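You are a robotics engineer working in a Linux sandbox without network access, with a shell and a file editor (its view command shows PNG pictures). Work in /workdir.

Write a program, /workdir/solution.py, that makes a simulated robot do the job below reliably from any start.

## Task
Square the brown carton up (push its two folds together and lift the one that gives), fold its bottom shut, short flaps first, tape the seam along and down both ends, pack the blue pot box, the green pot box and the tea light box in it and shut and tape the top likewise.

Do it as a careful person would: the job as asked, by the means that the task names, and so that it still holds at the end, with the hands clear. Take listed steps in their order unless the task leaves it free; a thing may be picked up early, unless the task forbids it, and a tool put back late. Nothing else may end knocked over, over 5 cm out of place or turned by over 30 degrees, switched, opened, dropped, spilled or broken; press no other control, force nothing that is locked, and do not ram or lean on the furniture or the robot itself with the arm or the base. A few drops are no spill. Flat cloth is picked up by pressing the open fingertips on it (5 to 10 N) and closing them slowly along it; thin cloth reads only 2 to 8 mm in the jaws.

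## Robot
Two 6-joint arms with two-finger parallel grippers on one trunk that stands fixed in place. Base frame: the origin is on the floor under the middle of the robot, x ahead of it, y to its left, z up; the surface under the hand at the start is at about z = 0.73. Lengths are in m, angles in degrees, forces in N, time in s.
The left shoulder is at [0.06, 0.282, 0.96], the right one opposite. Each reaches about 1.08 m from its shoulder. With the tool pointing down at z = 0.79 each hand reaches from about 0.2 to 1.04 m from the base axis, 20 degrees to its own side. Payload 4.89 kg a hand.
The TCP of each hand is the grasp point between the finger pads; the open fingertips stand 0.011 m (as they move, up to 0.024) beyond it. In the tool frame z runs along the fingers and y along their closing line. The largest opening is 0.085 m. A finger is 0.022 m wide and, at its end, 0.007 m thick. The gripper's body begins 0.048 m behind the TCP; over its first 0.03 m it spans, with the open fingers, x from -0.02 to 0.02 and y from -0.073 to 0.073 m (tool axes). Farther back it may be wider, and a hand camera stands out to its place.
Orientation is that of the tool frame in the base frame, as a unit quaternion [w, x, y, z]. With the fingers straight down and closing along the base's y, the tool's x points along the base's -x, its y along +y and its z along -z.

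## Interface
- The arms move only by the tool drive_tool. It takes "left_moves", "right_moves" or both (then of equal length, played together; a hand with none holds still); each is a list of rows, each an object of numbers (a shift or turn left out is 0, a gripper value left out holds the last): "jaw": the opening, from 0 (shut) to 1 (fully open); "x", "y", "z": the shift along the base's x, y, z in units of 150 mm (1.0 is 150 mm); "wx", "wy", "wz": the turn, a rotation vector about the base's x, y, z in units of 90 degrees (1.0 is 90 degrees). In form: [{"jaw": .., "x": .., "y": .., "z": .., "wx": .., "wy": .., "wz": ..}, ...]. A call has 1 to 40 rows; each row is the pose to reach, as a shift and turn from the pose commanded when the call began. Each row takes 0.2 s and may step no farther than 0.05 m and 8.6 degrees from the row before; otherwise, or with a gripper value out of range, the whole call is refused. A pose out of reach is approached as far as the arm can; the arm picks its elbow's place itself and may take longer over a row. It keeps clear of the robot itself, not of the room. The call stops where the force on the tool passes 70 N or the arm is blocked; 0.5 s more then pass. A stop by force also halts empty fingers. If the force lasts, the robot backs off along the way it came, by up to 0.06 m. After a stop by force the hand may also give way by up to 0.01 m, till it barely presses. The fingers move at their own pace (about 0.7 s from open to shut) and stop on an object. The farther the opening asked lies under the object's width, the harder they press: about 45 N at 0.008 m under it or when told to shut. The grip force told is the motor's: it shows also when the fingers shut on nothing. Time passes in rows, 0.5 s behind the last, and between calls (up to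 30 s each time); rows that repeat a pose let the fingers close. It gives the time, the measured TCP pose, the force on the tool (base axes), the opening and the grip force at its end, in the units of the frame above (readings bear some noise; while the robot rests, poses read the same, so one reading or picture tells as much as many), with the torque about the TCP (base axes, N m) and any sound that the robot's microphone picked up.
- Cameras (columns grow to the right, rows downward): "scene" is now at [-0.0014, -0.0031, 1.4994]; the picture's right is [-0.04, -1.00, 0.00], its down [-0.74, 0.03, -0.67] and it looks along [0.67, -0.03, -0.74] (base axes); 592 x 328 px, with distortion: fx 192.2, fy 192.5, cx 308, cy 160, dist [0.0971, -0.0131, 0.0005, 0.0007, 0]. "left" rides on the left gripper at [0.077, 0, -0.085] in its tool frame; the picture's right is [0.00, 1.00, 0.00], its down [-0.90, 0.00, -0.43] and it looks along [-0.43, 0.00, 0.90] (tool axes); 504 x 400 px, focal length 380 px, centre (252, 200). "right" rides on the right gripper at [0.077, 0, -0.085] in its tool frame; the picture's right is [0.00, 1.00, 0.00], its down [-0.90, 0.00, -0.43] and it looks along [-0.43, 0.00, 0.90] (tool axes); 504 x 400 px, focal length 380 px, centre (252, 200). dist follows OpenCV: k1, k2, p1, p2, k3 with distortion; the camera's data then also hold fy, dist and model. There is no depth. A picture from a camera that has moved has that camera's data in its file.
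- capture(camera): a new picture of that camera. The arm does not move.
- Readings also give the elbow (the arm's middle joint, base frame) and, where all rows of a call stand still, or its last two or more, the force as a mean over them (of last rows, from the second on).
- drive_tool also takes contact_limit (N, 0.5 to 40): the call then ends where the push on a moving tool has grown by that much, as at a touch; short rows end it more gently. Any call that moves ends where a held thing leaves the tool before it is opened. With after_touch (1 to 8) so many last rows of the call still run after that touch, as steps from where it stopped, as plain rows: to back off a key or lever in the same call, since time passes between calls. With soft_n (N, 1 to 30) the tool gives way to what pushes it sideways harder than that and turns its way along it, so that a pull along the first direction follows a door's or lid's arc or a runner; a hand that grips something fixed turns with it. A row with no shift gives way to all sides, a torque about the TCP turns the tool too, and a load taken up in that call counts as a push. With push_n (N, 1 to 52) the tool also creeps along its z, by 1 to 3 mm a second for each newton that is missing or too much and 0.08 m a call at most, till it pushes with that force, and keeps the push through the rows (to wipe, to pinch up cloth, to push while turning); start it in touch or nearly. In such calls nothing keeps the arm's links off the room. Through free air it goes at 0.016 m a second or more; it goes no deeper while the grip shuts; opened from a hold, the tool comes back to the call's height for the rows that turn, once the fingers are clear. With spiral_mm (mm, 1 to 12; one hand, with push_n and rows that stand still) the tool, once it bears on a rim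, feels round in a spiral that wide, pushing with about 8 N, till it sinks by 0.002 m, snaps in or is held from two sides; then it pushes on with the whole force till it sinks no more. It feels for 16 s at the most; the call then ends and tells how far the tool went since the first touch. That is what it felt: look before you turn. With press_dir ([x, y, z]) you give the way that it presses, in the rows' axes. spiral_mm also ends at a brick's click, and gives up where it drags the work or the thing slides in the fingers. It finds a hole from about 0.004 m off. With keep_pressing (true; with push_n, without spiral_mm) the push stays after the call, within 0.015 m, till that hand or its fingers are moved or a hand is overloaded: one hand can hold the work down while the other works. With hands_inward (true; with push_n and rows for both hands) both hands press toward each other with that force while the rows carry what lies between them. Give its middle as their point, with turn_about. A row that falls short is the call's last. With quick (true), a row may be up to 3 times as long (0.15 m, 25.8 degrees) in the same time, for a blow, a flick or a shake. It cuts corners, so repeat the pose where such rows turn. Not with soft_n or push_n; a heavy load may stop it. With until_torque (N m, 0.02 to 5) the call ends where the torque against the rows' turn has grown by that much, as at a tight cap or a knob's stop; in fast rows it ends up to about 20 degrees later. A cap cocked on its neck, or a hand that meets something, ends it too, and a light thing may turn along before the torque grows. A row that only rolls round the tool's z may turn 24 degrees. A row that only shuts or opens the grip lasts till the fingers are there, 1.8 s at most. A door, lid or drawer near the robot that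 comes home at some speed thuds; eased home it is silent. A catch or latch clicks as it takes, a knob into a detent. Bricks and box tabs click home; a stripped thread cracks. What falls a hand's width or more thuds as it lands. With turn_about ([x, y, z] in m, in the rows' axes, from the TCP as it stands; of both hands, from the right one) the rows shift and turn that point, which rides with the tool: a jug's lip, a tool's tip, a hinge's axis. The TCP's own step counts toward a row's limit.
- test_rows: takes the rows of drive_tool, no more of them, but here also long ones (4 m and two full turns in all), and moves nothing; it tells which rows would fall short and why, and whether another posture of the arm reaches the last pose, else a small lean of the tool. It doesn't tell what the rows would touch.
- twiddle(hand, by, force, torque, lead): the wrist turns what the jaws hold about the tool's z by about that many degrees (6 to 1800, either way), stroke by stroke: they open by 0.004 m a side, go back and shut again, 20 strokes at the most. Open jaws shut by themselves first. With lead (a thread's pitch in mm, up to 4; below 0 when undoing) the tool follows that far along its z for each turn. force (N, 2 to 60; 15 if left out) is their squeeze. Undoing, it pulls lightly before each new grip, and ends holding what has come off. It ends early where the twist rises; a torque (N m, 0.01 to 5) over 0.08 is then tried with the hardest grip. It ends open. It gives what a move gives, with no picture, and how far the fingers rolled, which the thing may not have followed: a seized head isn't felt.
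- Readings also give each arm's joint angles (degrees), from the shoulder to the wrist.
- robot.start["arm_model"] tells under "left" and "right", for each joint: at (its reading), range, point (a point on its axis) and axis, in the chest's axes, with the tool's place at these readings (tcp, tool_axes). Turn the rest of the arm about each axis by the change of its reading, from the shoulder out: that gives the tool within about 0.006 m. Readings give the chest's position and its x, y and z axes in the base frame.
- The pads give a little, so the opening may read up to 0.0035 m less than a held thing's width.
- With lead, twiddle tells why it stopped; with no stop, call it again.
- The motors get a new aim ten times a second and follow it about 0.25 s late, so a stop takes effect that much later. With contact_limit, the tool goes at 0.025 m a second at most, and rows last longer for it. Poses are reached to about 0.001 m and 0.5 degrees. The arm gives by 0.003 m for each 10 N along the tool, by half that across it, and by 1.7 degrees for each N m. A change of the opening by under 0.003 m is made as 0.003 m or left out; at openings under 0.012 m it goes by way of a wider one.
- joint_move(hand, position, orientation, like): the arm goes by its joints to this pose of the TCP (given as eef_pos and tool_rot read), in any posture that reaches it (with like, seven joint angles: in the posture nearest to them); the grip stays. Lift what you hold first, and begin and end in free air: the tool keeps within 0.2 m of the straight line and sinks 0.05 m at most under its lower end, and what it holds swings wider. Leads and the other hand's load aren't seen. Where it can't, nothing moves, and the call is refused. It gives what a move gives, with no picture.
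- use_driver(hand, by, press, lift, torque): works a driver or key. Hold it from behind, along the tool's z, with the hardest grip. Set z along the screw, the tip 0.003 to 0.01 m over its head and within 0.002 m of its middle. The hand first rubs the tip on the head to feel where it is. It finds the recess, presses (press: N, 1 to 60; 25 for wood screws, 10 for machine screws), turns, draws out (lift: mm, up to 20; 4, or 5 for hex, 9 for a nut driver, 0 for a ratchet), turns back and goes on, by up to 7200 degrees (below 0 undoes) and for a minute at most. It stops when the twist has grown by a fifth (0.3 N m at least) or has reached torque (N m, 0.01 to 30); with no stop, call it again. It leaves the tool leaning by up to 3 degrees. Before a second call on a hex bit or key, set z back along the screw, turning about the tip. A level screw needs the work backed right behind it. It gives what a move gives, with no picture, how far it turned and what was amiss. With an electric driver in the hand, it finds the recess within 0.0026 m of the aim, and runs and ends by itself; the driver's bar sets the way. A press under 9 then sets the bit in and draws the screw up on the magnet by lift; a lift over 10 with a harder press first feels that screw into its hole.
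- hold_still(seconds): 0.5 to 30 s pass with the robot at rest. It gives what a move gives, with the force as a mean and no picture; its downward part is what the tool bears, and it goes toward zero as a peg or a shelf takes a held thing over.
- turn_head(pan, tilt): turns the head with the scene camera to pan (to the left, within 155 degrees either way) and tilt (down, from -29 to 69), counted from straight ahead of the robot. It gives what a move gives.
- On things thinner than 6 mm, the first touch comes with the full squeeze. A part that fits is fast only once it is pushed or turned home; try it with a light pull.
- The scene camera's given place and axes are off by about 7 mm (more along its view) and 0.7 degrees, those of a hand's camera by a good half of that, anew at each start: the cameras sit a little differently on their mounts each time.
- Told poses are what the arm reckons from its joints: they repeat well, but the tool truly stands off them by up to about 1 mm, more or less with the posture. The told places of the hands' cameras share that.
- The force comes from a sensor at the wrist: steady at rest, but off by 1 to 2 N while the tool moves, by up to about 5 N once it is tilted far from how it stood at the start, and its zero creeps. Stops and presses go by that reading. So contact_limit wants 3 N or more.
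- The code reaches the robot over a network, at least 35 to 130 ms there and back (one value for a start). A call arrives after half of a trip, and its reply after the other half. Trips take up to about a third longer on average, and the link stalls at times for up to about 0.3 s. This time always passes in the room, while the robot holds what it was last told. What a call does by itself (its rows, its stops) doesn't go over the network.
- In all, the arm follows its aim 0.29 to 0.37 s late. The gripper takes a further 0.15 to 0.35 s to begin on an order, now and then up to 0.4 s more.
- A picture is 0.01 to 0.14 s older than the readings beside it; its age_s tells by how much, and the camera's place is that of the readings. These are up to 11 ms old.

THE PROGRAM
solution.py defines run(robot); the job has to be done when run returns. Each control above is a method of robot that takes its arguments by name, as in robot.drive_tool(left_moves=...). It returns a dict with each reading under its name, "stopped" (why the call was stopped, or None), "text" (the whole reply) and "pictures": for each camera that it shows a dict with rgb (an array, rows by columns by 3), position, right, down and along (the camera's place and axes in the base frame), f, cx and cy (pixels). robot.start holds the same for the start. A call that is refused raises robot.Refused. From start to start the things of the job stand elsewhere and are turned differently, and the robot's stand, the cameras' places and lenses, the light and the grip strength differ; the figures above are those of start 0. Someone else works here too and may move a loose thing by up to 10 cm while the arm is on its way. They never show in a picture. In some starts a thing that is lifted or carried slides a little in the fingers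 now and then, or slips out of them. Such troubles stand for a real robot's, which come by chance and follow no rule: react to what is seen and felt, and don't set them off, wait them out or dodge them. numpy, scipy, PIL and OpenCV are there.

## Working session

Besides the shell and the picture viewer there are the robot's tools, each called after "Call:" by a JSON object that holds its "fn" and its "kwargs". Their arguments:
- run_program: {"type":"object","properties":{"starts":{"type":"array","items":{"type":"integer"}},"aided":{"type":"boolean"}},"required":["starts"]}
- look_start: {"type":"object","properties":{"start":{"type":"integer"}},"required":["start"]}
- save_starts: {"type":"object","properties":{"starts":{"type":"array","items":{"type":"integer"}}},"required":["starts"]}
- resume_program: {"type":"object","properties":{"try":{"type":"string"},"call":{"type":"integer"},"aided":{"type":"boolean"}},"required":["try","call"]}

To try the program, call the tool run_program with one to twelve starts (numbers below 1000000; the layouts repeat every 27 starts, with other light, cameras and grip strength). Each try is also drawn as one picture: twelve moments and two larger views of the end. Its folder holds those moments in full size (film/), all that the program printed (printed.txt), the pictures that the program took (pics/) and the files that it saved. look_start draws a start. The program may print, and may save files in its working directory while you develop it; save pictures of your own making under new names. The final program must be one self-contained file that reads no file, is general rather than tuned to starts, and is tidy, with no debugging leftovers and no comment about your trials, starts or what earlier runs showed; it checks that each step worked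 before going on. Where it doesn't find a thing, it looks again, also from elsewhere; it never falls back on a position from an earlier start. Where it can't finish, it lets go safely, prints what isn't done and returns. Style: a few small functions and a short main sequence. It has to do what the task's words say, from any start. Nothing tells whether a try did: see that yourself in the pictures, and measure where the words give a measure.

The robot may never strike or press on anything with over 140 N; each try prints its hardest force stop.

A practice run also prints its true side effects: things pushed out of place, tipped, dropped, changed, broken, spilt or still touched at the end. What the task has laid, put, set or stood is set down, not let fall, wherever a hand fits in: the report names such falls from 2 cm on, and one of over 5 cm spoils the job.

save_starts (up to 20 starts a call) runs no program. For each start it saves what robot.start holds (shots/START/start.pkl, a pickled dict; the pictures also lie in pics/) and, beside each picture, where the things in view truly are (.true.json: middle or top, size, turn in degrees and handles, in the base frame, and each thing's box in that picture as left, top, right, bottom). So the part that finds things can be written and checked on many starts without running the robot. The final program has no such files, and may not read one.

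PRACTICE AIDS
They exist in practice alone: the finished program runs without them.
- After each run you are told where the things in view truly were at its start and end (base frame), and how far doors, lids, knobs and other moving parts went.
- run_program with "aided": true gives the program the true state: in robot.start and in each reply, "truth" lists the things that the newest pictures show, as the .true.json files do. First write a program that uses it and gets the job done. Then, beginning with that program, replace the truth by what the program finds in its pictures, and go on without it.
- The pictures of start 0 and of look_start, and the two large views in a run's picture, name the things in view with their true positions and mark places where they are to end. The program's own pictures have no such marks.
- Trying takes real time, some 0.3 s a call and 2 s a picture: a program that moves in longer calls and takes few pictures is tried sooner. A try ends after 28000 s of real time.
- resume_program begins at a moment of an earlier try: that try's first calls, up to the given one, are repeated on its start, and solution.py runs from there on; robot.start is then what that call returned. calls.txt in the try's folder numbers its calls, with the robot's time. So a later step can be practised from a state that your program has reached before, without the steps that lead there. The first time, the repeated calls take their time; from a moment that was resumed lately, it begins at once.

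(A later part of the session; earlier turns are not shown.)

```bash
cd /workdir && cat src/e_steps.py src/z_dev.py
```

```text
# ---------------------------------------------------------------- the steps

class Job:
    def __init__(self, robot):
        self.arms, self.eyes = Arms(robot), Eyes(robot)
        self.bench = self.carton = self.yaw = None
        self.grip, self.spread = GUN_HELD, False

    # ---- getting about and looking

    def stand(self):
        return angles({h: self.arms.measured(h) for h in HANDS})

    def travel(self, station, opening=None):
        """Bring the hands there through free air."""
        for _ in range(3):
            self.arms.aim.update({h: self.arms.measured(h) for h in station})
            stop = self.arms.swing(route(self.bench, self.stand(), angles(station)), opening=opening,
                                   holding=any(h in self.bench.loads for h in station))
            if not stop:
                return
        raise Trouble(stop)

    def rest(self, *hands):
        self.travel({h: pose((0.45, 0.45 * SIDE[h], 1.05)) @ pointing(-Z, -X) for h in hands})

    def locate(self, shape, guess):
        """Find a thing from above."""
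        for attempt in range(4):
            view = choose_view(self.bench, self.stand(), guess[:3, 3], 0.32 + 0.04 * attempt, 3 * attempt)
            self.travel(view, 0.085)
            found = self.eyes.find(shape, guess, view)
            if found is not None:
                return found
        raise Trouble('the %s is not to be seen' % shape)

    def approach(self, shape, frame, station, note, opening):
        """Go to station(frame), and make sure from there that the thing has stayed where it was."""
        for _ in range(4):
            note(frame)
            self.travel(station(frame), opening)
            seen = self.eyes.find(shape, frame, station(frame))
            if seen is not None and apart(seen, frame) < 0.012 and norm(rotvec(seen, frame)) < 6:
                note(seen)
                return seen
            frame = self.locate(shape, frame if seen is None else seen)
        raise Trouble('the %s does not stay in place' % shape)

    def shape(self, name):
        return name + ' spread' * self.spread

    def note_carton(self, frame, flaps=FLAP):
        self.carton, footprint = frame, SPREAD if self.spread else (LENGTH + 0.01, WIDTH + 0.02)
        self.bench.put_carton(frame, (*footprint, frame[2, 3] - self.bench.board[2, 3] + flaps))

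    def note_flat(self, frame):
        self.bench.put_carton(frame, (*FLAT, 0.012))

    def survey(self):
        self.bench = self.eyes.glance()
        for hand in HANDS:
            middle = apply(self.bench.board, (0.2 * SIDE[hand], -0.04, 0))
            self.travel(choose_view(self.bench, self.stand(), middle, 0.55, among=[hand]), 0.085)
        self.bench, self.flat, self.gives = self.eyes.survey()
        self.note_flat(self.flat)

    # ---- boxes

    def pick(self, name, places):
        """Take a box and lift it; gives the hand and the place that suits the grip."""
        arms, bench, grip, (length, width, height) = self.arms, self.bench, box_grip(name), BOXES[name]
        hand, box, place = choose_grip(bench, name, places)
        self.rest(*(h for h in HANDS if h != hand))
        box = self.approach(name, box, lambda b: {hand: shift(z=0.08) @ b @ grip}, lambda b: bench.boxes.update({name: b}),
                            width + 0.022)
        arms.glide([{hand: shift(z=0.035) @ box @ grip}])
        arms.glide([{hand: box @ grip}], limit=6)
        arms.wait([hand], 6, width - 0.004)
        if arms.grip(hand) < 3:
            raise Slipped('the fingers missed the %s' % name)
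        del bench.boxes[name]
        bench.busy.add(hand)
        bench.loads[hand] = np.array([[*apply(inv(grip), (x, 0, height / 2)), 0.036] for x in np.array([-0.5, 0, 0.5]) * (length - width)])
        arms.glide([{hand: shift(z=0.08) @ box @ grip}], holding=True)
        return hand, place

    def place(self, name, hand, place, over):
        arms, grip = self.arms, box_grip(name)
        self.travel({hand: shift(z=over) @ place @ grip})
        grip = self.eyes.held(name, hand, grip)

        def station(z):
            return {hand: shift(z=z) @ place @ grip}
        arms.glide([station(over), station(0.008)], limit=6, holding=True)
        z = arms.feel(station, np.arange(0.008, -0.011, -0.002), {hand: Z}, 2.5, holding=True)
        arms.glide([station(z)] * 5, BOXES[name][1] + 0.007)
        del self.bench.loads[hand]
        self.bench.busy.discard(hand)
        arms.glide([station(0.03)], step=0.01)
        arms.glide([station(over - 0.01)], step=0.025)

    def set_aside(self, areas):
        for name in in_the_way(self.bench, areas, self.spot):
            places = [T @ turned for T in free_places(self.bench, name, areas, self.spot)[:6] for turned in box_turns(name)]
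            hand, place = self.pick(name, places)
            self.place(name, hand, place, 0.08)
            self.bench.boxes[name] = place

    def pack(self, name):
        hand, place = self.pick(name, box_slots(self.carton, name))
        self.place(name, hand, place, self.carton[2, 3] + FLAP + 0.02 - place[2, 3])

    # ---- squaring up

    def drag(self, flat, place):
        """Slide the flat carton along under the fingertips."""
        def station(frame, z, hand, yaw):
            return {hand: frame @ shift(z=0.022 + z) @ turn(Z, yaw) @ pointing(-Z, X)}
        way, _ = best(list(itertools.product(HANDS, range(0, 360, 90))),
                      lambda way: least_room(self.bench, [station(T, z, *way) for T in (flat, place) for z in (0, 0.06)]))
        self.travel(station(flat, 0.06, *way), 0.085)
        z = self.arms.feel(lambda z: station(flat, z, *way), np.arange(0.012, -0.015, -0.003), {way[0]: Z}, 10)
        self.arms.glide([station(place, z, *way), station(place, 0.06, *way)], step=0.01)

    def make_room(self):
        """Choose where to open the carton and where to work on it, and clear both places."""
        self.flat = self.locate('flat carton', self.flat)
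        self.note_flat(self.flat)
        place, self.opening = choose_opening(self.bench, self.flat, self.gives)
        self.spot = choose_spot(self.bench, self.opening)
        self.set_aside(opening_area(self.flat) + opening_area(place))
        if apart(place, self.flat) > 0:
            self.drag(self.flat, place)
            self.flat = self.locate('flat carton', place)

    def square_up(self):
        """Push the folds together, lift the one that gives until the carton is wide open, and stand it on end."""
        arms, hands, lying = self.arms, self.opening.hands, self.opening.lying
        flat = self.approach('flat carton', self.flat, lambda f: hands(lying(f, 0, 0.07), 0, -0.012), self.note_flat, 0)
        outward = {h: s * flat[:3, 0] for h, s in SIDE.items()}
        arms.glide([hands(lying(flat, 0, 0.025), 0, -0.012)])
        beside = hands(lying(flat, 0), 0, -0.012)
        arms.glide([beside], limit=8)
        arms.glide([raised(beside, -0.0055)] * 3)
        self.opening.lower = {h: beside[h][2, 3] - arms.measured(h)[2, 3] - 0.0004 for h in HANDS}
        print('lower', self.opening.lower)
        firm = arms.feel(lambda d: hands(lying(flat, 0), 0, d), [-0.012, *np.arange(-0.002, 0.02, 0.003)], outward, 25)
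        arms.glide([hands(lying(flat, a, np.interp(a, [20, 50], [0, 0.002])), a, np.interp(a, [8, 30, 60], [firm, 0.003, 0]))
                    for a in np.arange(2.5, 131, 2.5)], step=0.03)
        wide = lying(flat, FOLD_STOP, 0.002)
        firm = arms.feel(lambda d: hands(wide, FOLD_STOP, d), np.arange(-0.002, 0.014, 0.002), outward, 13)
        high = self.opening.standing(self.spot, 0.14)
        arms.glide([hands(between(shift(z=0.06) @ wide, high, t), FOLD_STOP, firm) for t in np.linspace(0, 1, 16)], step=0.025)
        up = arms.feel(lambda z: hands(self.opening.standing(self.spot, z), FOLD_STOP, firm),
                       np.arange(0.015, -0.02, -0.003), dict.fromkeys(HANDS, Z), 1.5)
        down = self.opening.standing(self.spot, up)
        arms.glide([hands(down, a) for a in range(FOLD_STOP, 45, -5)] + [hands(down, 50, -0.01)])
        self.note_carton(self.spot @ shift(z=UPENDED))
        self.carton = self.locate('open carton', self.carton)

    # ---- flaps

    def fold_short_flaps(self):
        """Bend both in as far as they go, so that they stay shut when they spring back."""
        arms = self.arms
        carton = self.approach(self.shape('open carton'), self.carton, lambda c: raised(on_short_flaps(c, 0, 0.025), 0.05), self.note_carton, 0)
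        arms.glide([on_short_flaps(carton, 0, 0.025)] + [on_short_flaps(carton, a) for a in range(0, 162, 7)], limit=20)
        end = arms.feel(lambda a: on_short_flaps(carton, a), np.arange(165, 198, 4), {h: -s * carton[:3, 0] for h, s in SIDE.items()}, 3)
        arms.glide([on_short_flaps(carton, a) for a in np.linspace(end, 70, 10)] + [raised(on_short_flaps(carton, 70), 0.08)], step=0.025)

    def fold_long_flaps(self):
        """Fold both; the left hand keeps one down while the right hand turns, and then holds both."""
        arms, first = self.arms, -50 if self.spread else 0
        carton = self.approach(self.shape('half-shut carton'), self.carton, lambda c: on_long_flaps(c, first, 0.035), self.note_carton, 0)
        self.yaw, _ = holding_yaw(self.bench, carton)
        arms.glide([on_long_flaps(carton, a) for a in range(first, 91, 10)], limit=20)
        self.spread = False
        self.note_carton(carton)
        arms.feel(lambda down: only('left', on_long_flaps(carton, 90, down=down)), np.arange(0, 0.025, 0.003), {'left': Z}, 4)
        arms.glide([only('right', on_long_flaps(carton, a, out)) for a, out in ((70, 0), (50, 0), (30, 0), (10, 0.035))], step=0.025)
        self.travel(on_second_flap(carton, -20, self.yaw, 0.035), 0.085)
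        arms.glide([on_second_flap(carton, a, self.yaw) for a in range(10, 81, 10)]
                   + [on_second_flap(carton, 90, self.yaw, 0.004, 0.05), on_seam(carton, 0.05, self.yaw, 0.004)], limit=20)
        arms.feel(lambda gap: on_seam(carton, 0.05, self.yaw, gap), [0.004, *np.arange(-0.003, -0.025, -0.003)], {'right': Z}, 11)
        self.bench.busy.add('right')
        self.note_carton(carton, flaps=0)
        arms.glide([only('left', raised(on_long_flaps(carton, a, out), z)) for a, out, z in ((90, 0, 0.02), (60, 0.04, 0.03))], step=0.025)
        self.note_carton(self.locate('shut carton', carton), flaps=0)

    def spread_long_flaps(self):
        """Bend the long flaps outward, out of the way of the hand that packs."""
        carton = self.approach('open carton', self.carton, lambda c: raised(in_long_flaps(c, 0, 0.016), 0.05), self.note_carton, 0)
        self.arms.glide([in_long_flaps(carton, 0, 0.016)] + [in_long_flaps(carton, a) for a in range(-10, -101, -10)], limit=15)
        self.arms.glide([in_long_flaps(carton, a) for a in range(-90, -19, 10)] + [raised(in_long_flaps(carton, -20), 0.06)], step=0.025)
        self.spread = True
        self.note_carton(carton)

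    # ---- tape

    def take_gun(self):
        arms, bench = self.arms, self.bench
        gun = self.approach('tape gun', self.locate('tape gun', bench.gun), lambda g: {'left': g @ GUN_TAKEN @ shift(z=-0.09)},
                            lambda g: setattr(bench, 'gun', g), 0.051)
        arms.glide([{'left': gun @ GUN_TAKEN}], limit=10)
        arms.wait(['left'], 6, 0)
        if not 0.016 < arms.width('left') < 0.028:
            raise Slipped('the fingers missed the handle of the tape gun')
        self.gun_place, bench.gun = gun, None
        bench.loads.update(GUN_LOAD)
        bench.busy.add('left')
        arms.glide([{'left': shift(z=z) @ gun @ GUN_TAKEN} for z in (0.02, 0.09)], holding=True)

    def return_gun(self):
        arms, bench = self.arms, self.bench

        def station(z):
            return {'left': shift(z=z) @ self.gun_place @ self.grip}
        self.travel(station(0.08))
        z = arms.feel(station, [0.016, *np.arange(0.008, -0.02, -0.002)], {'left': Z}, 4, holding=True)
        arms.glide([station(z)] * 5, 0.051)
        del bench.loads['left']
        bench.busy.discard('left')
        arms.glide([{'left': station(z)['left'] @ shift(z=-0.09)}])
        bench.gun = self.gun_place

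    def roller(self):
        """Where the roller is, along and over the carton's upper face."""
        return apply(inv(self.carton) @ self.arms.measured('left') @ inv(self.grip), ROLLER)[[0, 2]]

    def roll(self, *places):
        self.arms.glide([rolling(self.carton, *place, self.grip) for place in (*places, places[-1])], step=0.008, deg=4, holding=True)

    def roll_on_top(self, up, *places):
        """Roll along the seam, aiming a little under where the roller finds it."""
        for along, pitch in places:
            self.roll((along, up, pitch))
            up = self.roller()[1] - np.interp(pitch, [70, 120], [0.0055, 0.0035])
        return up

    def let_go_of_seam(self, along):
        off = raised(on_seam(self.carton, along, self.yaw), 0.045)
        self.arms.glide([off, {'right': pose(-0.11 * self.carton[:3, 1] + 0.03 * Z) @ off['right']}], step=0.025)
        self.bench.busy.discard('right')

    def run_tape(self):
        """Up the right end, along the seam, down the left end, and cut."""
        arms, carton, ahead = self.arms, self.carton, self.carton[:3, 0]
        self.travel(rolling(carton, -0.15, -0.03, 70))
        self.grip = self.eyes.held('tape gun', 'left', GUN_HELD)
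        arms.aim['left'] = arms.measured('left')
        arms.sounds.clear()
        near = arms.feel(lambda s: rolling(carton, s, -DOWN_THE_END, 70, self.grip), [-0.14, *np.arange(-0.122, -0.09, 0.003)],
                         {'left': -ahead}, 6, holding=True)
        self.roll((near, 0.019, 70))
        up = arms.feel(lambda up: rolling(carton, near + 0.008, up, 70, self.grip), np.arange(0.019, -0.004, -0.002),
                       {'left': Z}, 6, holding=True)
        up = self.roll_on_top(up, (-0.07, 70), (-0.04, 70))
        if not any('rip' in sound for sound in arms.sounds):
            raise Trouble('no tape comes off the roll')
        self.let_go_of_seam(0.05)
        up = self.roll_on_top(up, (-0.01, 73), (0.02, 82), (0.045, 93), (0.065, 106), (0.085, 120))
        self.travel(raised(on_seam(carton, -0.045, self.yaw), 0.04))
        arms.feel(lambda gap: on_seam(carton, -0.045, self.yaw, gap), [0.008, *np.arange(0, -0.025, -0.003)], {'right': Z}, 14)
        self.bench.busy.add('right')
        self.roll((0.095, up + 0.001, 125), (0.105, up + 0.001, 130), (0.115, up - 0.002, 135), (0.122, up - 0.008, 140))
        far = arms.feel(lambda s: rolling(carton, s, up - 0.018, 145, self.grip), np.arange(0.124, 0.095, -0.002),
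                        {'left': ahead}, 5.5, holding=True)
        self.roll((far, -DOWN_THE_END, 145))
        for pitch in range(141, 104, -4):
            self.roll((far, -DOWN_THE_END, pitch))
            if any('snap' in sound for sound in arms.sounds):
                break
        else:
            raise Trouble('the blade does not cut the tape')
        self.roll((far + 0.04, -DOWN_THE_END, pitch), (far + 0.05, 0, pitch))
        self.let_go_of_seam(-0.045)

    def shut_and_tape(self):
        self.fold_short_flaps()
        self.fold_long_flaps()
        self.take_gun()
        self.run_tape()
        self.return_gun()

    # ---- turning over

    def tip(self, spot, tilt, was, start, end):
        """Take the carton by its ends, at its middle, and tip it by a quarter turn."""
        arms, outward = self.arms, {h: s * spot[:3, 0] for h, s in SIDE.items()}
        arms.glide([on_ends(spot @ shift(z=start), t, -0.03) for t in np.linspace(was, tilt, 12)], step=0.03)
        firm = arms.feel(lambda d: on_ends(spot @ shift(z=start), tilt, d), [-0.012, *np.arange(-0.002, 0.014, 0.002)], outward, 14)
        arms.glide([on_ends(spot @ shift(z=0.125), tilt + t, firm) for t in np.linspace(0, 90, 14)], step=0.02)
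        z = arms.feel(lambda z: on_ends(spot @ shift(z=z), tilt + 90, firm), end + np.arange(0.012, -0.015, -0.003),
                      dict.fromkeys(HANDS, Z), 2)
        arms.glide([on_ends(spot @ shift(z=z), tilt + 90, -0.03)])

    def turn_over(self):
        standing, lying = UPENDED / 2, (WIDTH + 2 * CARD) / 2
        tilt, _ = tipping_tilt(self.bench, self.carton @ shift(z=-UPENDED))
        carton = self.approach('taped carton', self.locate('taped carton', self.carton), lambda c: on_ends(c @ shift(z=-standing), tilt + 45, -0.04),
                               lambda c: self.note_carton(c, flaps=0), 0.043)
        spot = carton @ shift(z=-UPENDED)
        self.tip(spot, tilt, tilt + 45, standing, lying)
        self.tip(spot, tilt, tilt + 90, lying, standing)
        self.arms.glide([on_ends(spot @ shift(z=standing), tilt + t, -0.04) for t in (90, 75, 60, 45)], step=0.03)
        self.note_carton(spot @ shift(z=UPRIGHT))
        self.carton = self.locate('open carton', self.carton)

    def pack_boxes(self):
        self.spread_long_flaps()
        for name in BOXES:
            self.pack(name)


def run(robot):
    job = Job(robot)
    steps = [('look the table over', job.survey), ('make room', job.make_room), ('square the carton up', job.square_up),
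             ('shut and tape the bottom', job.shut_and_tape), ('turn the carton over', job.turn_over),
             ('pack the boxes', job.pack_boxes), ('shut and tape the top', job.shut_and_tape)]
    for done, (_, step) in enumerate(steps):
        step()
    job.rest(*HANDS)


# ---------------------------------------------------------------- DEV: logging
import pickle, traceback, sys
np.set_printoptions(precision=3, suppress=True, linewidth=220)


def off(A, B):
    D = inv(A) @ B
    return '[%.1f %.1f %.1f mm %.1f deg]' % (*(D[:3, 3] * 1000), azimuth(D[:3, 0]))


def tool_of(r, hand):
    return pose(r[hand + '_eef_pos'], Rotation.from_quat(np.roll(r[hand + '_tool_rot'], -1)).as_matrix())


def nearest_yaw(T, guess, period):
    if guess is None:
        return T
    d = azimuth(T[:3, 0]) - azimuth(guess[:3, 0])
    return T @ turn(Z, wrap(d, period) - d)


def true_frame(shape, K, guess):
    if shape in BOXES:
        t = K.get(shape)
        return t and nearest_yaw(pose(np.array(t['centre']) - [0, 0, BOXES[shape][2] / 2]) @ turn(Z, t['yaw']), guess, 180 if 'tea' in shape else 90)
    if shape == 'tape gun':
        t = K.get('red tape gun')
        return t and pose([*t['centre'][:2], t['centre'][2] - GUN_AXIS]) @ turn(Z, t['yaw'])
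    if shape == 'flat carton':
        t = K.get('brown carton inside')
        return t and pose([*t['top'][:2], 0.742]) @ turn(Z, t['yaw']) @ shift(0.07, 0.045) @ turn(Z, 180)
    c = lambda n: np.array(K[n]['centre']) if n in K else None
    f, b, l, r = (c('brown carton' + n) for n in ('', ' back wall', ' left wall', ' right wall'))
    pairs = [(p, q) for p, q in ((f, b), (l, r)) if p is not None and q is not None]
    if not pairs:
        return None
    mid = np.mean([p + q for p, q in pairs], axis=0) / 2
    g = azimuth(guess[:3, 0])
    yaws = [wrap(azimuth(p - q) + (90 if p is f else 0) - g, 180) for p, q in pairs]
    return pose([*mid[:2], guess[2, 3]]) @ turn(Z, g + yaws[-1])


def carton_state(K):
    return ' '.join('%s=%s' % (''.join(w[0] for w in n.split()[2:]), t['now']) for n, t in sorted(K.items()) if 'carton' in n and 'now' in t)


class Logged:
    def __init__(self, robot):
        self.r, self.start, self.Refused, self.n, self.last, self.shots = robot, robot.start, robot.Refused, globals().get('FIRST', 0), robot.start, []

    def __getattr__(self, name):
        def call(**kw):
            st = [f.name for f in traceback.extract_stack()]
            tag = '>'.join(x for x in st[st.index('run') + 2:-1] if x not in ('glide', 'slide', 'swing', 'shut_and_tape', '<lambda>', 'snap', 'call', 'step'))
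            out = getattr(self.r, name)(**kw)
            self.n += 1
            if name == 'capture':
                t = out.get('truth') or []
                K = {x['name']: x for x in (t['things'] if isinstance(t, dict) else t)}
                print('%3d %s %s  %s' % (self.n, tag, kw['camera'], carton_state(K)))
                fr, ctx = sys._getframe(), {}
                while fr:
                    if fr.f_code.co_name in ('find', 'held'):
                        ctx = {k: fr.f_locals.get(k) for k in ('shape', 'guess', 'grip')}
                    fr = fr.f_back
                self.shots.append(dict(ctx, n=self.n, tag=tag, camera=kw['camera'], pic=out['pictures'][kw['camera']], truth=K,
                                       reading={k: v for k, v in self.last.items() if k not in ('pictures', 'truth', 'arm_model')}))
                return out
            self.last = out
            hands = [h for h in HANDS if h + '_moves' in kw] or HANDS
            heard = [l for l in out['text'].splitlines() if 'heard' in l]
            print('%3d t%.0f %s x%d %s %s %s' % (self.n, out['time_s'], tag, len(kw.get(hands[0] + '_moves', [])), ' '.join(
                '%s p%s F%s w%.4f g%.0f' % (h[0].upper(), np.array(out[h + '_eef_pos']), np.round(out[h + '_force'], 1), out[h + '_grip_width'], out[h + '_grip_force'])
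                for h in hands), 'STOP ' + out['stopped'] if out['stopped'] else ' '.join(l for l in out['text'].splitlines() if 'reach' in l), ' '.join(heard)))
            return out
        return call


plain_run, STATES = run, []


def recorded(name):
    plain = getattr(Job, name)

    def step(job, *args):
        state = {k: v for k, v in vars(job).items() if k not in ('arms', 'eyes')}
        eyes = {k: v for k, v in vars(job.eyes).items() if k not in ('robot', 'arms')}
        state = dict(state, bench=job.bench and vars(job.bench), opening=vars(state['opening']) if state.get('opening') else None)
        STATES.append((job.arms.robot.n, name, args, pickle.dumps((state, eyes, job.arms.aim))))
        return plain(job, *args)
    setattr(Job, name, step)


for _name in ('make_room', 'square_up', 'fold_short_flaps', 'fold_long_flaps', 'take_gun', 'run_tape', 'return_gun', 'turn_over',
              'spread_long_flaps', 'pack'):
    recorded(_name)


def restored(robot, blob):
    state, eyes, aim = pickle.loads(blob)
    job = Job(robot)
    vars(job).update(state)
    vars(job.eyes).update(eyes)
    job.bench = Bench(None, None)
    vars(job.bench).update(state['bench'])
    job.opening = Opening(1, 30)
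    vars(job.opening).update(state['opening'] or {})
    return job


def run(robot):
    logged = Logged(robot)
    try:
        plain_run(logged)
        logged.capture(camera='scene')
    except Exception:
        print(traceback.format_exc())
        for c in ('scene', 'left', 'right'):
            logged.capture(camera=c)
    pickle.dump(logged.shots, open('shots.pkl', 'wb'))
    pickle.dump(STATES, open('states.pkl', 'wb'))
```

```bash
cd /workdir && cat tmp/log.sh && ls runs/041_start28 runs/041_start28/pics runs/041_start28/film | head -90 && bash tmp/log.sh 200 041_start28 | tail -75
```

```text
# log.sh [width] [run dir pattern]
d=$(ls -d /workdir/runs/${2:-*}* | tail -1); echo $d; cut -c1-${1:-200} $d/printed.txt
runs/041_start28:
calls.txt
film
film.png
pics
printed.txt
shots.pkl
solution.py
states.pkl

runs/041_start28/film:
00_0s.png
01_23s.png
02_43s.png
03_69s.png
04_85s.png
05_107s.png
06_129s.png
07_162s.png
08_193s.png
09_247s.png
10_295s.png
11_321s.png

runs/041_start28/pics:
000_left.json
000_left.png
000_right.json
000_right.png
000_scene.json
000_scene.png
003_left.json
003_left.png
004_right.json
004_right.png
005_scene.json
005_scene.png
007_left.json
007_left.png
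013_left.json
013_left.png
020_left.json
020_left.png
037_left.json
037_left.png
045_left.json
045_left.png
061_left.json
061_left.png
069_left.json
069_left.png
092_left.json
092_left.png
095_left.json
095_left.png
096_right.json
096_right.png
126_left.json
126_left.png
128_left.json
128_left.png
129_right.json
129_right.png
140_left.json
140_left.png
141_right.json
141_right.png
160_left.json
160_left.png
163_left.json
163_left.png
166_left.json
166_left.png
174_left.json
174_left.png
193_scene.json
193_scene.png
194_left.json
194_left.png
195_right.json
195_right.png
110 t211 fold_short_flaps>feel x3 L p[0.527 0.211 0.89 ] F[-0.8 -1.4  1.2] w0.0000 g34 R p[0.441 0.071 0.891] F[2.5 4.2 3.4] w0.0000 g34  
111 t212 fold_short_flaps>feel x3 L p[0.527 0.212 0.888] F[-5.7 -8.5  1. ] w0.0000 g33 R p[0.441 0.07  0.891] F[ 5.9 10.8  3.5] w0.0000 g34  
112 t216 fold_short_flaps x14 L p[0.519 0.199 1.031] F[-0.1  0.6 -0.8] w0.0000 g36 R p[0.449 0.083 1.032] F[-0.2 -0.6 -0.3] w0.0000 g35  
113 t220 fold_long_flaps>approach>travel x16 L p[0.36  0.18  0.982] F[0.2 1.2 0.2] w0.0000 g36 R p[0.576 0.048 0.981] F[0.6 1.1 0.8] w0.0000 g36  
114 fold_long_flaps>approach>find left  bbf=0.0 btf=0.7 bw=90.8 fbf=0.0 ftf=0.5 lbf=99.8 ltf=0.0 lw=89.2 rbf=103.4 rtf=-0.0 rw=89.2
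115 fold_long_flaps>approach>find right  bbf=0.0 btf=0.7 bw=90.8 fbf=0.0 ftf=0.5 ltf=0.0 lw=89.2 rtf=-0.0 rw=89.2
  find half-shut carton off [0.3 0.5 0.0 mm 0.4 deg]
116 t225 fold_long_flaps x12 L p[0.432 0.136 0.945] F[-2.6  4.4  5.3] w0.0000 g34 R p[0.505 0.093 0.946] F[ 4.3 -1.5  9.3] w0.0000 g34  
117 t227 fold_long_flaps>feel x3 L p[0.432 0.136 0.945] F[-2.7  4.1  4.9] w0.0000 g34  
118 t228 fold_long_flaps>feel x3 L p[0.432 0.136 0.942] F[-1.1  4.4  4.7] w0.0000 g33  
119 t229 fold_long_flaps>feel x3 L p[0.432 0.136 0.94 ] F[-1.7  3.4  5.7] w0.0000 g34  
120 t231 fold_long_flaps>feel x3 L p[0.432 0.136 0.94 ] F[-2.9  6.1 13.6] w0.0000 g34  
121 t233 fold_long_flaps x6 R p[0.569 0.054 0.982] F[0.5 1.5 0.2] w0.0000 g35  
122 t238 fold_long_flaps>travel x22 R p[0.623 0.096 0.996] F[1.1 1.1 0.7] w0.0851 g0  
123 t240 fold_long_flaps>travel x7 R p[0.638 0.104 0.938] F[1.7 1.2 1. ] w0.0851 g0  
124 t247 fold_long_flaps x14 R p[0.519 0.174 0.938] F[3.  0.1 2.7] w0.0860 g1  
125 t248 fold_long_flaps>feel x3 R p[0.519 0.174 0.938] F[3.2 0.3 3. ] w0.0860 g1  
126 t250 fold_long_flaps>feel x3 R p[0.519 0.175 0.932] F[1.6 1.3 5.6] w0.0860 g0  
127 t251 fold_long_flaps>feel x3 R p[0.519 0.175 0.93 ] F[1.4 1.8 7.8] w0.0860 g2  
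128 t252 fold_long_flaps>feel x3 R p[0.519 0.175 0.93 ] F[ 0.3  1.  13. ] w0.0865 g3  
129 t254 fold_long_flaps>feel x3 R p[0.519 0.175 0.93 ] F[-0.2  0.9 19.2] w0.0865 g3  
130 t256 fold_long_flaps x5 L p[0.394 0.159 0.99 ] F[ 0.5  1.9 -0.2] w0.0000 g35  
131 t260 fold_long_flaps>locate>travel x12 L p[0.443 0.177 1.123] F[0.1 0.8 0.2] w0.0851 g0  
132 fold_long_flaps>locate>find left  bbf=91.4 btf=1.1 bw=90.9 fbf=86.2 ftf=0.8 lbf=102.7 ltf=0.0 lw=89.1 rbf=109.6 rtf=-0.0 rw=89.1
  find shut carton off [0.9 6.3 0.0 mm 0.5 deg]
133 t265 take_gun>locate>travel x20 L p[0.481 0.689 0.926] F[-0.7  0.4  0.7] w0.0851 g0  
134 take_gun>locate>find left  bbf=91.4 btf=1.1 bw=90.9 fbf=86.2 ltf=0.0 lw=89.1 rtf=-0.0 rw=89.1
  find tape gun off [0.0 0.0 0.0 mm -0.0 deg]
135 t269 take_gun>approach>travel x20 L p[0.326 0.727 0.855] F[ 0.6  0.8 -0.5] w0.0513 g0  
136 t272 take_gun>approach>travel x11 L p[0.297 0.769 0.843] F[0.1 2.3 0.2] w0.0513 g0  
137 take_gun>approach>find left  bbf=91.4 btf=1.1 bw=90.9 fbf=86.2 ltf=0.0 lw=89.1 rtf=-0.0 rw=89.1
  find tape gun off [0.0 0.0 0.0 mm -0.0 deg]
138 t278 take_gun x6 L p[0.354 0.765 0.774] F[ 0.1  2.7 -0.2] w0.0513 g0  
139 t280 take_gun>wait x6 L p[0.353 0.765 0.774] F[0.2 2.3 0.3] w0.0220 g44  
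140 t283 take_gun x7 L p[0.353 0.764 0.864] F[ 0.3  2.3 -4.2] w0.0220 g44  
141 t290 run_tape>travel x22 L p[0.569 0.315 1.196] F[ 0.   3.1 -4. ] w0.0220 g43  
142 t295 run_tape>travel x23 L p[ 0.35  -0.069  1.068] F[ 0.4  3.1 -4.2] w0.0220 g44  
143 run_tape>held left  bbf=91.4 btf=1.0 bw=90.9 fbf=86.1 ltf=0.0 lw=89.1 rtf=-0.0 rw=89.1
  held {'name': 'red tape gun', 'centre': [0.351, -0.061, 0.998], 'size': [0.307, 0.125, 0.058], 'yaw': 74.0, 'tilt': 85, 'foot_top_z': [0.831, 1.165], 'handles': [[0.35, -0.078, 1.091]]} expected cen
144 t297 run_tape>feel x4 L p[ 0.356 -0.06   1.053] F[-0.4  2.8 -3.7] w0.0220 g44  
145 t298 run_tape>feel x4 L p[ 0.365 -0.045  1.053] F[-0.3  2.4 -3.7] w0.0220 g43  
146 t300 run_tape>feel x3 L p[ 0.366 -0.043  1.053] F[-0.6  1.7 -4.8] w0.0220 g44  
147 t301 run_tape>feel x3 L p[ 0.368 -0.04   1.053] F[-1.4 -0.4 -3.9] w0.0220 g44  
148 t302 run_tape>feel x3 L p[ 0.368 -0.038  1.054] F[-2.5 -0.8 -3.8] w0.0220 g44  
149 t304 run_tape>feel x3 L p[ 0.37  -0.036  1.053] F[-3.3 -2.2 -3.8] w0.0220 g44  
150 t305 run_tape>feel x3 L p[ 0.371 -0.034  1.053] F[-4.6 -4.2 -3.4] w0.0220 g44  
151 t308 run_tape>roll x10 L p[ 0.371 -0.034  1.118] F[ 0.1  2.5 -4.5] w0.0220 g44  
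152 t309 run_tape>feel x3 L p[ 0.375 -0.028  1.119] F[-0.4  2.1 -1.7] w0.0220 g43  
153 t310 run_tape>feel x3 L p[ 0.375 -0.028  1.117] F[-0.3  2.2 -1.1] w0.0220 g44  
154 t312 run_tape>feel x3 L p[ 0.375 -0.028  1.115] F[-0.5  2.  -1.1] w0.0220 g44  
155 t313 run_tape>feel x3 L p[ 0.374 -0.027  1.113] F[0.  1.4 0.2] w0.0220 g44  
156 t314 run_tape>feel x3 L p[ 0.375 -0.027  1.111] F[-0.5  2.1  2.1] w0.0220 g44  
157 t316 run_tape>feel x3 L p[ 0.374 -0.026  1.11 ] F[-0.1  2.   4.2] w0.0220 g44  
158 t317 run_tape>feel x3 L p[ 0.375 -0.027  1.109] F[-0.7  1.6  5.7] w0.0220 g44  
159 t319 run_tape>roll_on_top>roll x5 L p[0.39 0.   1.11] F[-0.1  1.9  3.3] w0.0220 g44  
160 t321 run_tape>roll_on_top>roll x5 L p[0.406 0.026 1.109] F[-0.5  1.4  4.1] w0.0220 g44  
Traceback (most recent call last):
  File "solution.py", line 1148, in run
    plain_run(logged)
    ~~~~~~~~~^^^^^^^^
  File "solution.py", line 1031, in run
    step()
    ~~~~^^
  File "solution.py", line 992, in shut_and_tape
    self.run_tape()
    ~~~~~~~~~~~~~^^
  File "solution.py", line 1124, in step
    return plain(job, *args)
  File "solution.py", line 969, in run_tape
    raise Trouble('no tape comes off the roll')
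<run_path>.Trouble: no tape comes off the roll

161  scene  bbf=91.5 btf=1.0 bw=90.9 fbf=91.1 ftf=0.7 ltf=0.0 rbf=110.1 rtf=-0.0 rw=89.1
162  left  bbf=91.5 btf=1.0 bw=90.9 fbf=91.1 ftf=0.7 ltf=0.0 rbf=110.1 rtf=-0.0 rw=89.1
163  right  bbf=91.5 fbf=91.1 ftf=0.7 lbf=103.6 lw=89.1 rbf=110.1 rtf=-0.0 rw=89.1
```

```bash
cd /workdir && cat tmp/pm.py; python3 tmp/pm.py tmp/m.png 2 1.3 runs/041_start28/pics/194_left.png runs/041_start28/pics/195_right.png runs/041_start28/pics/174_left.png runs/041_start28/film/11_321s.png; grep -n "rip\|snap" runs/03[79]_start4/printed.txt | cut -c1-200; grep -n "held {" runs/03[79]_start4/printed.txt runs/041*/printed.txt | grep gun| cut -c1-330
```

```text
import sys,cv2,numpy as np,glob
# usage: pm.py out cols scale files...
out=sys.argv[1]; cols=int(sys.argv[2]); sc=float(sys.argv[3]); fs=sys.argv[4:]
ims=[]
for f in fs:
    im=cv2.imread(f); im=cv2.resize(im,None,fx=sc,fy=sc,interpolation=cv2.INTER_CUBIC if sc>1 else cv2.INTER_AREA)
    cv2.putText(im,f.split('/')[-1][:-4],(3,14),0,0.5,(0,255,255),1); ims.append(im)
H=max(i.shape[0] for i in ims); W=max(i.shape[1] for i in ims)
rows=(len(ims)+cols-1)//cols
m=np.zeros((rows*H,cols*W,3),np.uint8)
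for k,im in enumerate(ims): m[k//cols*H:k//cols*H+im.shape[0],k%cols*W:k%cols*W+im.shape[1]]=im
cv2.imwrite(out,m)
runs/037_start4/printed.txt:41:101 t204 run_tape>roll x11 L p[ 0.411 -0.049  1.117] F[ 1.3 -0.9 -4.2] w0.0220 g24  heard: rip, rip
runs/037_start4/printed.txt:47:107 t212 run_tape>roll_on_top>roll x5 L p[ 0.437 -0.023  1.112] F[ 0.7 -1.   1.4] w0.0220 g24  heard: rip
runs/037_start4/printed.txt:48:108 t214 run_tape>roll_on_top>roll x5 L p[ 0.459 -0.003  1.11 ] F[-0.1 -2.   5. ] w0.0220 g24  heard: rip
runs/037_start4/printed.txt:50:110 t218 run_tape>roll_on_top>roll x6 L p[0.488 0.025 1.116] F[ 1.  -2.3  6.7] w0.0220 g24  heard: rip
runs/037_start4/printed.txt:51:111 t220 run_tape>roll_on_top>roll x9 L p[0.531 0.067 1.129] F[ 0.1 -2.1  9.4] w0.0220 g24  heard: rip
runs/037_start4/printed.txt:52:112 t223 run_tape>roll_on_top>roll x10 L p[0.577 0.111 1.138] F[ 0.7 -2.  10.6] w0.0220 g24  heard: rip
runs/037_start4/printed.txt:53:113 t226 run_tape>roll_on_top>roll x10 L p[0.625 0.157 1.137] F[-0.2 -1.9  9.2] w0.0220 g24  heard: rip
runs/037_start4/printed.txt:54:114 t228 run_tape>roll_on_top>roll x10 L p[0.675 0.204 1.124] F[ 0.5 -1.   3.8] w0.0220 g24  heard: rip
runs/037_start4/printed.txt:61:121 t241 run_tape>roll x17 L p[0.746 0.273 1.077] F[ 1.3 -0.1 -3.5] w0.0220 g24  heard: rip
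runs/037_start4/printed.txt:66:126 t248 run_tape>feel x3 L p[0.753 0.279 1.054] F[ 4.5  2.2 -2.9] w0.0220 g24  heard: rip
runs/037_start4/printed.txt:70:130 t254 run_tape>roll x8 L p[0.75  0.276 1.003] F[ 5.2  3.  -2.6] w0.0228 g24  heard: rip
runs/037_start4/printed.txt:73:133 t258 run_tape>roll x3 L p[0.726 0.253 1.03 ] F[ 5.7  2.5 -2.3] w0.0228 g24  heard: snap
runs/039_start4/printed.txt:40:291 t596 run_tape>feel x3 L p[ 0.403 -0.05   0.975] F[-2.2 -4.5 -3.6] w0.0220 g24  heard: rip
runs/039_start4/printed.txt:43:294 t601 run_tape>roll x11 L p[ 0.407 -0.047  1.049] F[ 1.5 -0.5 -4.3] w0.0220 g24  heard: snap, rip
runs/039_start4/printed.txt:49:300 t609 run_tape>feel x3 L p[ 0.412 -0.041  1.041] F[ 0.8 -1.5  2.8] w0.0220 g24  heard: rip
runs/039_start4/printed.txt:50:301 t610 run_tape>roll_on_top>roll x5 L p[ 0.435 -0.02   1.041] F[ 1.  -0.6  1. ] w0.0220 g24  heard: rip
runs/039_start4/printed.txt:51:302 t612 run_tape>roll_on_top>roll x5 L p[0.456 0.    1.04 ] F[ 0.3 -1.3  4.1] w0.0220 g24  heard: rip
runs/039_start4/printed.txt:53:304 t616 run_tape>roll_on_top>roll x6 L p[0.485 0.027 1.046] F[ 0.2 -1.4  6.3] w0.0220 g24  heard: rip
runs/039_start4/printed.txt:54:305 t619 run_tape>roll_on_top>roll x9 L p[0.53  0.069 1.059] F[-0.2 -1.   7.1] w0.0220 g24  heard: rip
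runs/039_start4/printed.txt:55:306 t622 run_tape>roll_on_top>roll x10 L p[0.577 0.113 1.068] F[-0.9 -1.   9.8] w0.0220 g24  heard: rip
runs/039_start4/printed.txt:56:307 t624 run_tape>roll_on_top>roll x10 L p[0.626 0.158 1.068] F[ 0.3 -0.1 11.7] w0.0220 g23  heard: rip
runs/039_start4/printed.txt:57:308 t627 run_tape>roll_on_top>roll x10 L p[0.676 0.204 1.054] F[ 0.4 -0.8  5.8] w0.0220 g24  heard: rip
runs/039_start4/printed.txt:65:316 t641 run_tape>roll x17 L p[0.748 0.272 1.007] F[ 1.4 -0.1 -3.1] w0.0220 g24  heard: rip
runs/039_start4/printed.txt:71:322 t649 run_tape>feel x3 L p[0.753 0.277 0.986] F[ 5.   2.9 -3.2] w0.0220 g24  heard: rip
runs/039_start4/printed.txt:73:324 t653 run_tape>roll x8 L p[0.751 0.275 0.935] F[ 5.2  3.9 -1.9] w0.0224 g24  heard: rip, snap, rip
runs/039_start4/printed.txt:77:328 t665 return_gun>travel x21 L p[0.788 0.368 0.853] F[ 1.6 -0.3 -3.2] w0.0220 g23  heard: snap
runs/037_start4/printed.txt:33:  held {'name': 'red tape gun', 'centre': [0.387, -0.073, 0.999], 'size': [0.307, 0.125, 0.058], 'yaw': 44.0, 'tilt': 90, 'foot_top_z': [0.833, 1.165], 'handles': [[0.375, -0.085, 1.093]]} expected centre [ 0.386 -0.075  1.002] handle [ 0.376 -0.086  1.095]
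runs/039_start4/printed.txt:35:  held {'name': 'red tape gun', 'centre': [0.381, -0.071, 0.931], 'size': [0.307, 0.125, 0.058], 'yaw': 47.0, 'tilt': 89, 'foot_top_z': [0.765, 1.097], 'handles': [[0.372, -0.082, 1.025]]} expected centre [ 0.383 -0.073  0.933] handle [ 0.372 -0.084  1.027]
runs/041_start28/printed.txt:160:  held {'name': 'red tape gun', 'centre': [0.351, -0.061, 0.998], 'size': [0.307, 0.125, 0.058], 'yaw': 74.0, 'tilt': 85, 'foot_top_z': [0.831, 1.165], 'handles': [[0.35, -0.078, 1.091]]} expected centre [ 0.355 -0.066  1.001] handle [ 0.347 -0.078  1.095]
runs/041_start34/printed.txt:95:  held {'name': 'red tape gun', 'centre': [0.39, -0.079, 1.002], 'size': [0.307, 0.125, 0.058], 'yaw': 68.0, 'tilt': 83, 'foot_top_z': [0.834, 1.17], 'handles': [[0.389, -0.099, 1.094]]} expected centre [ 0.395 -0.085  1.001] handle [ 0.385 -0.095  1.095]
```

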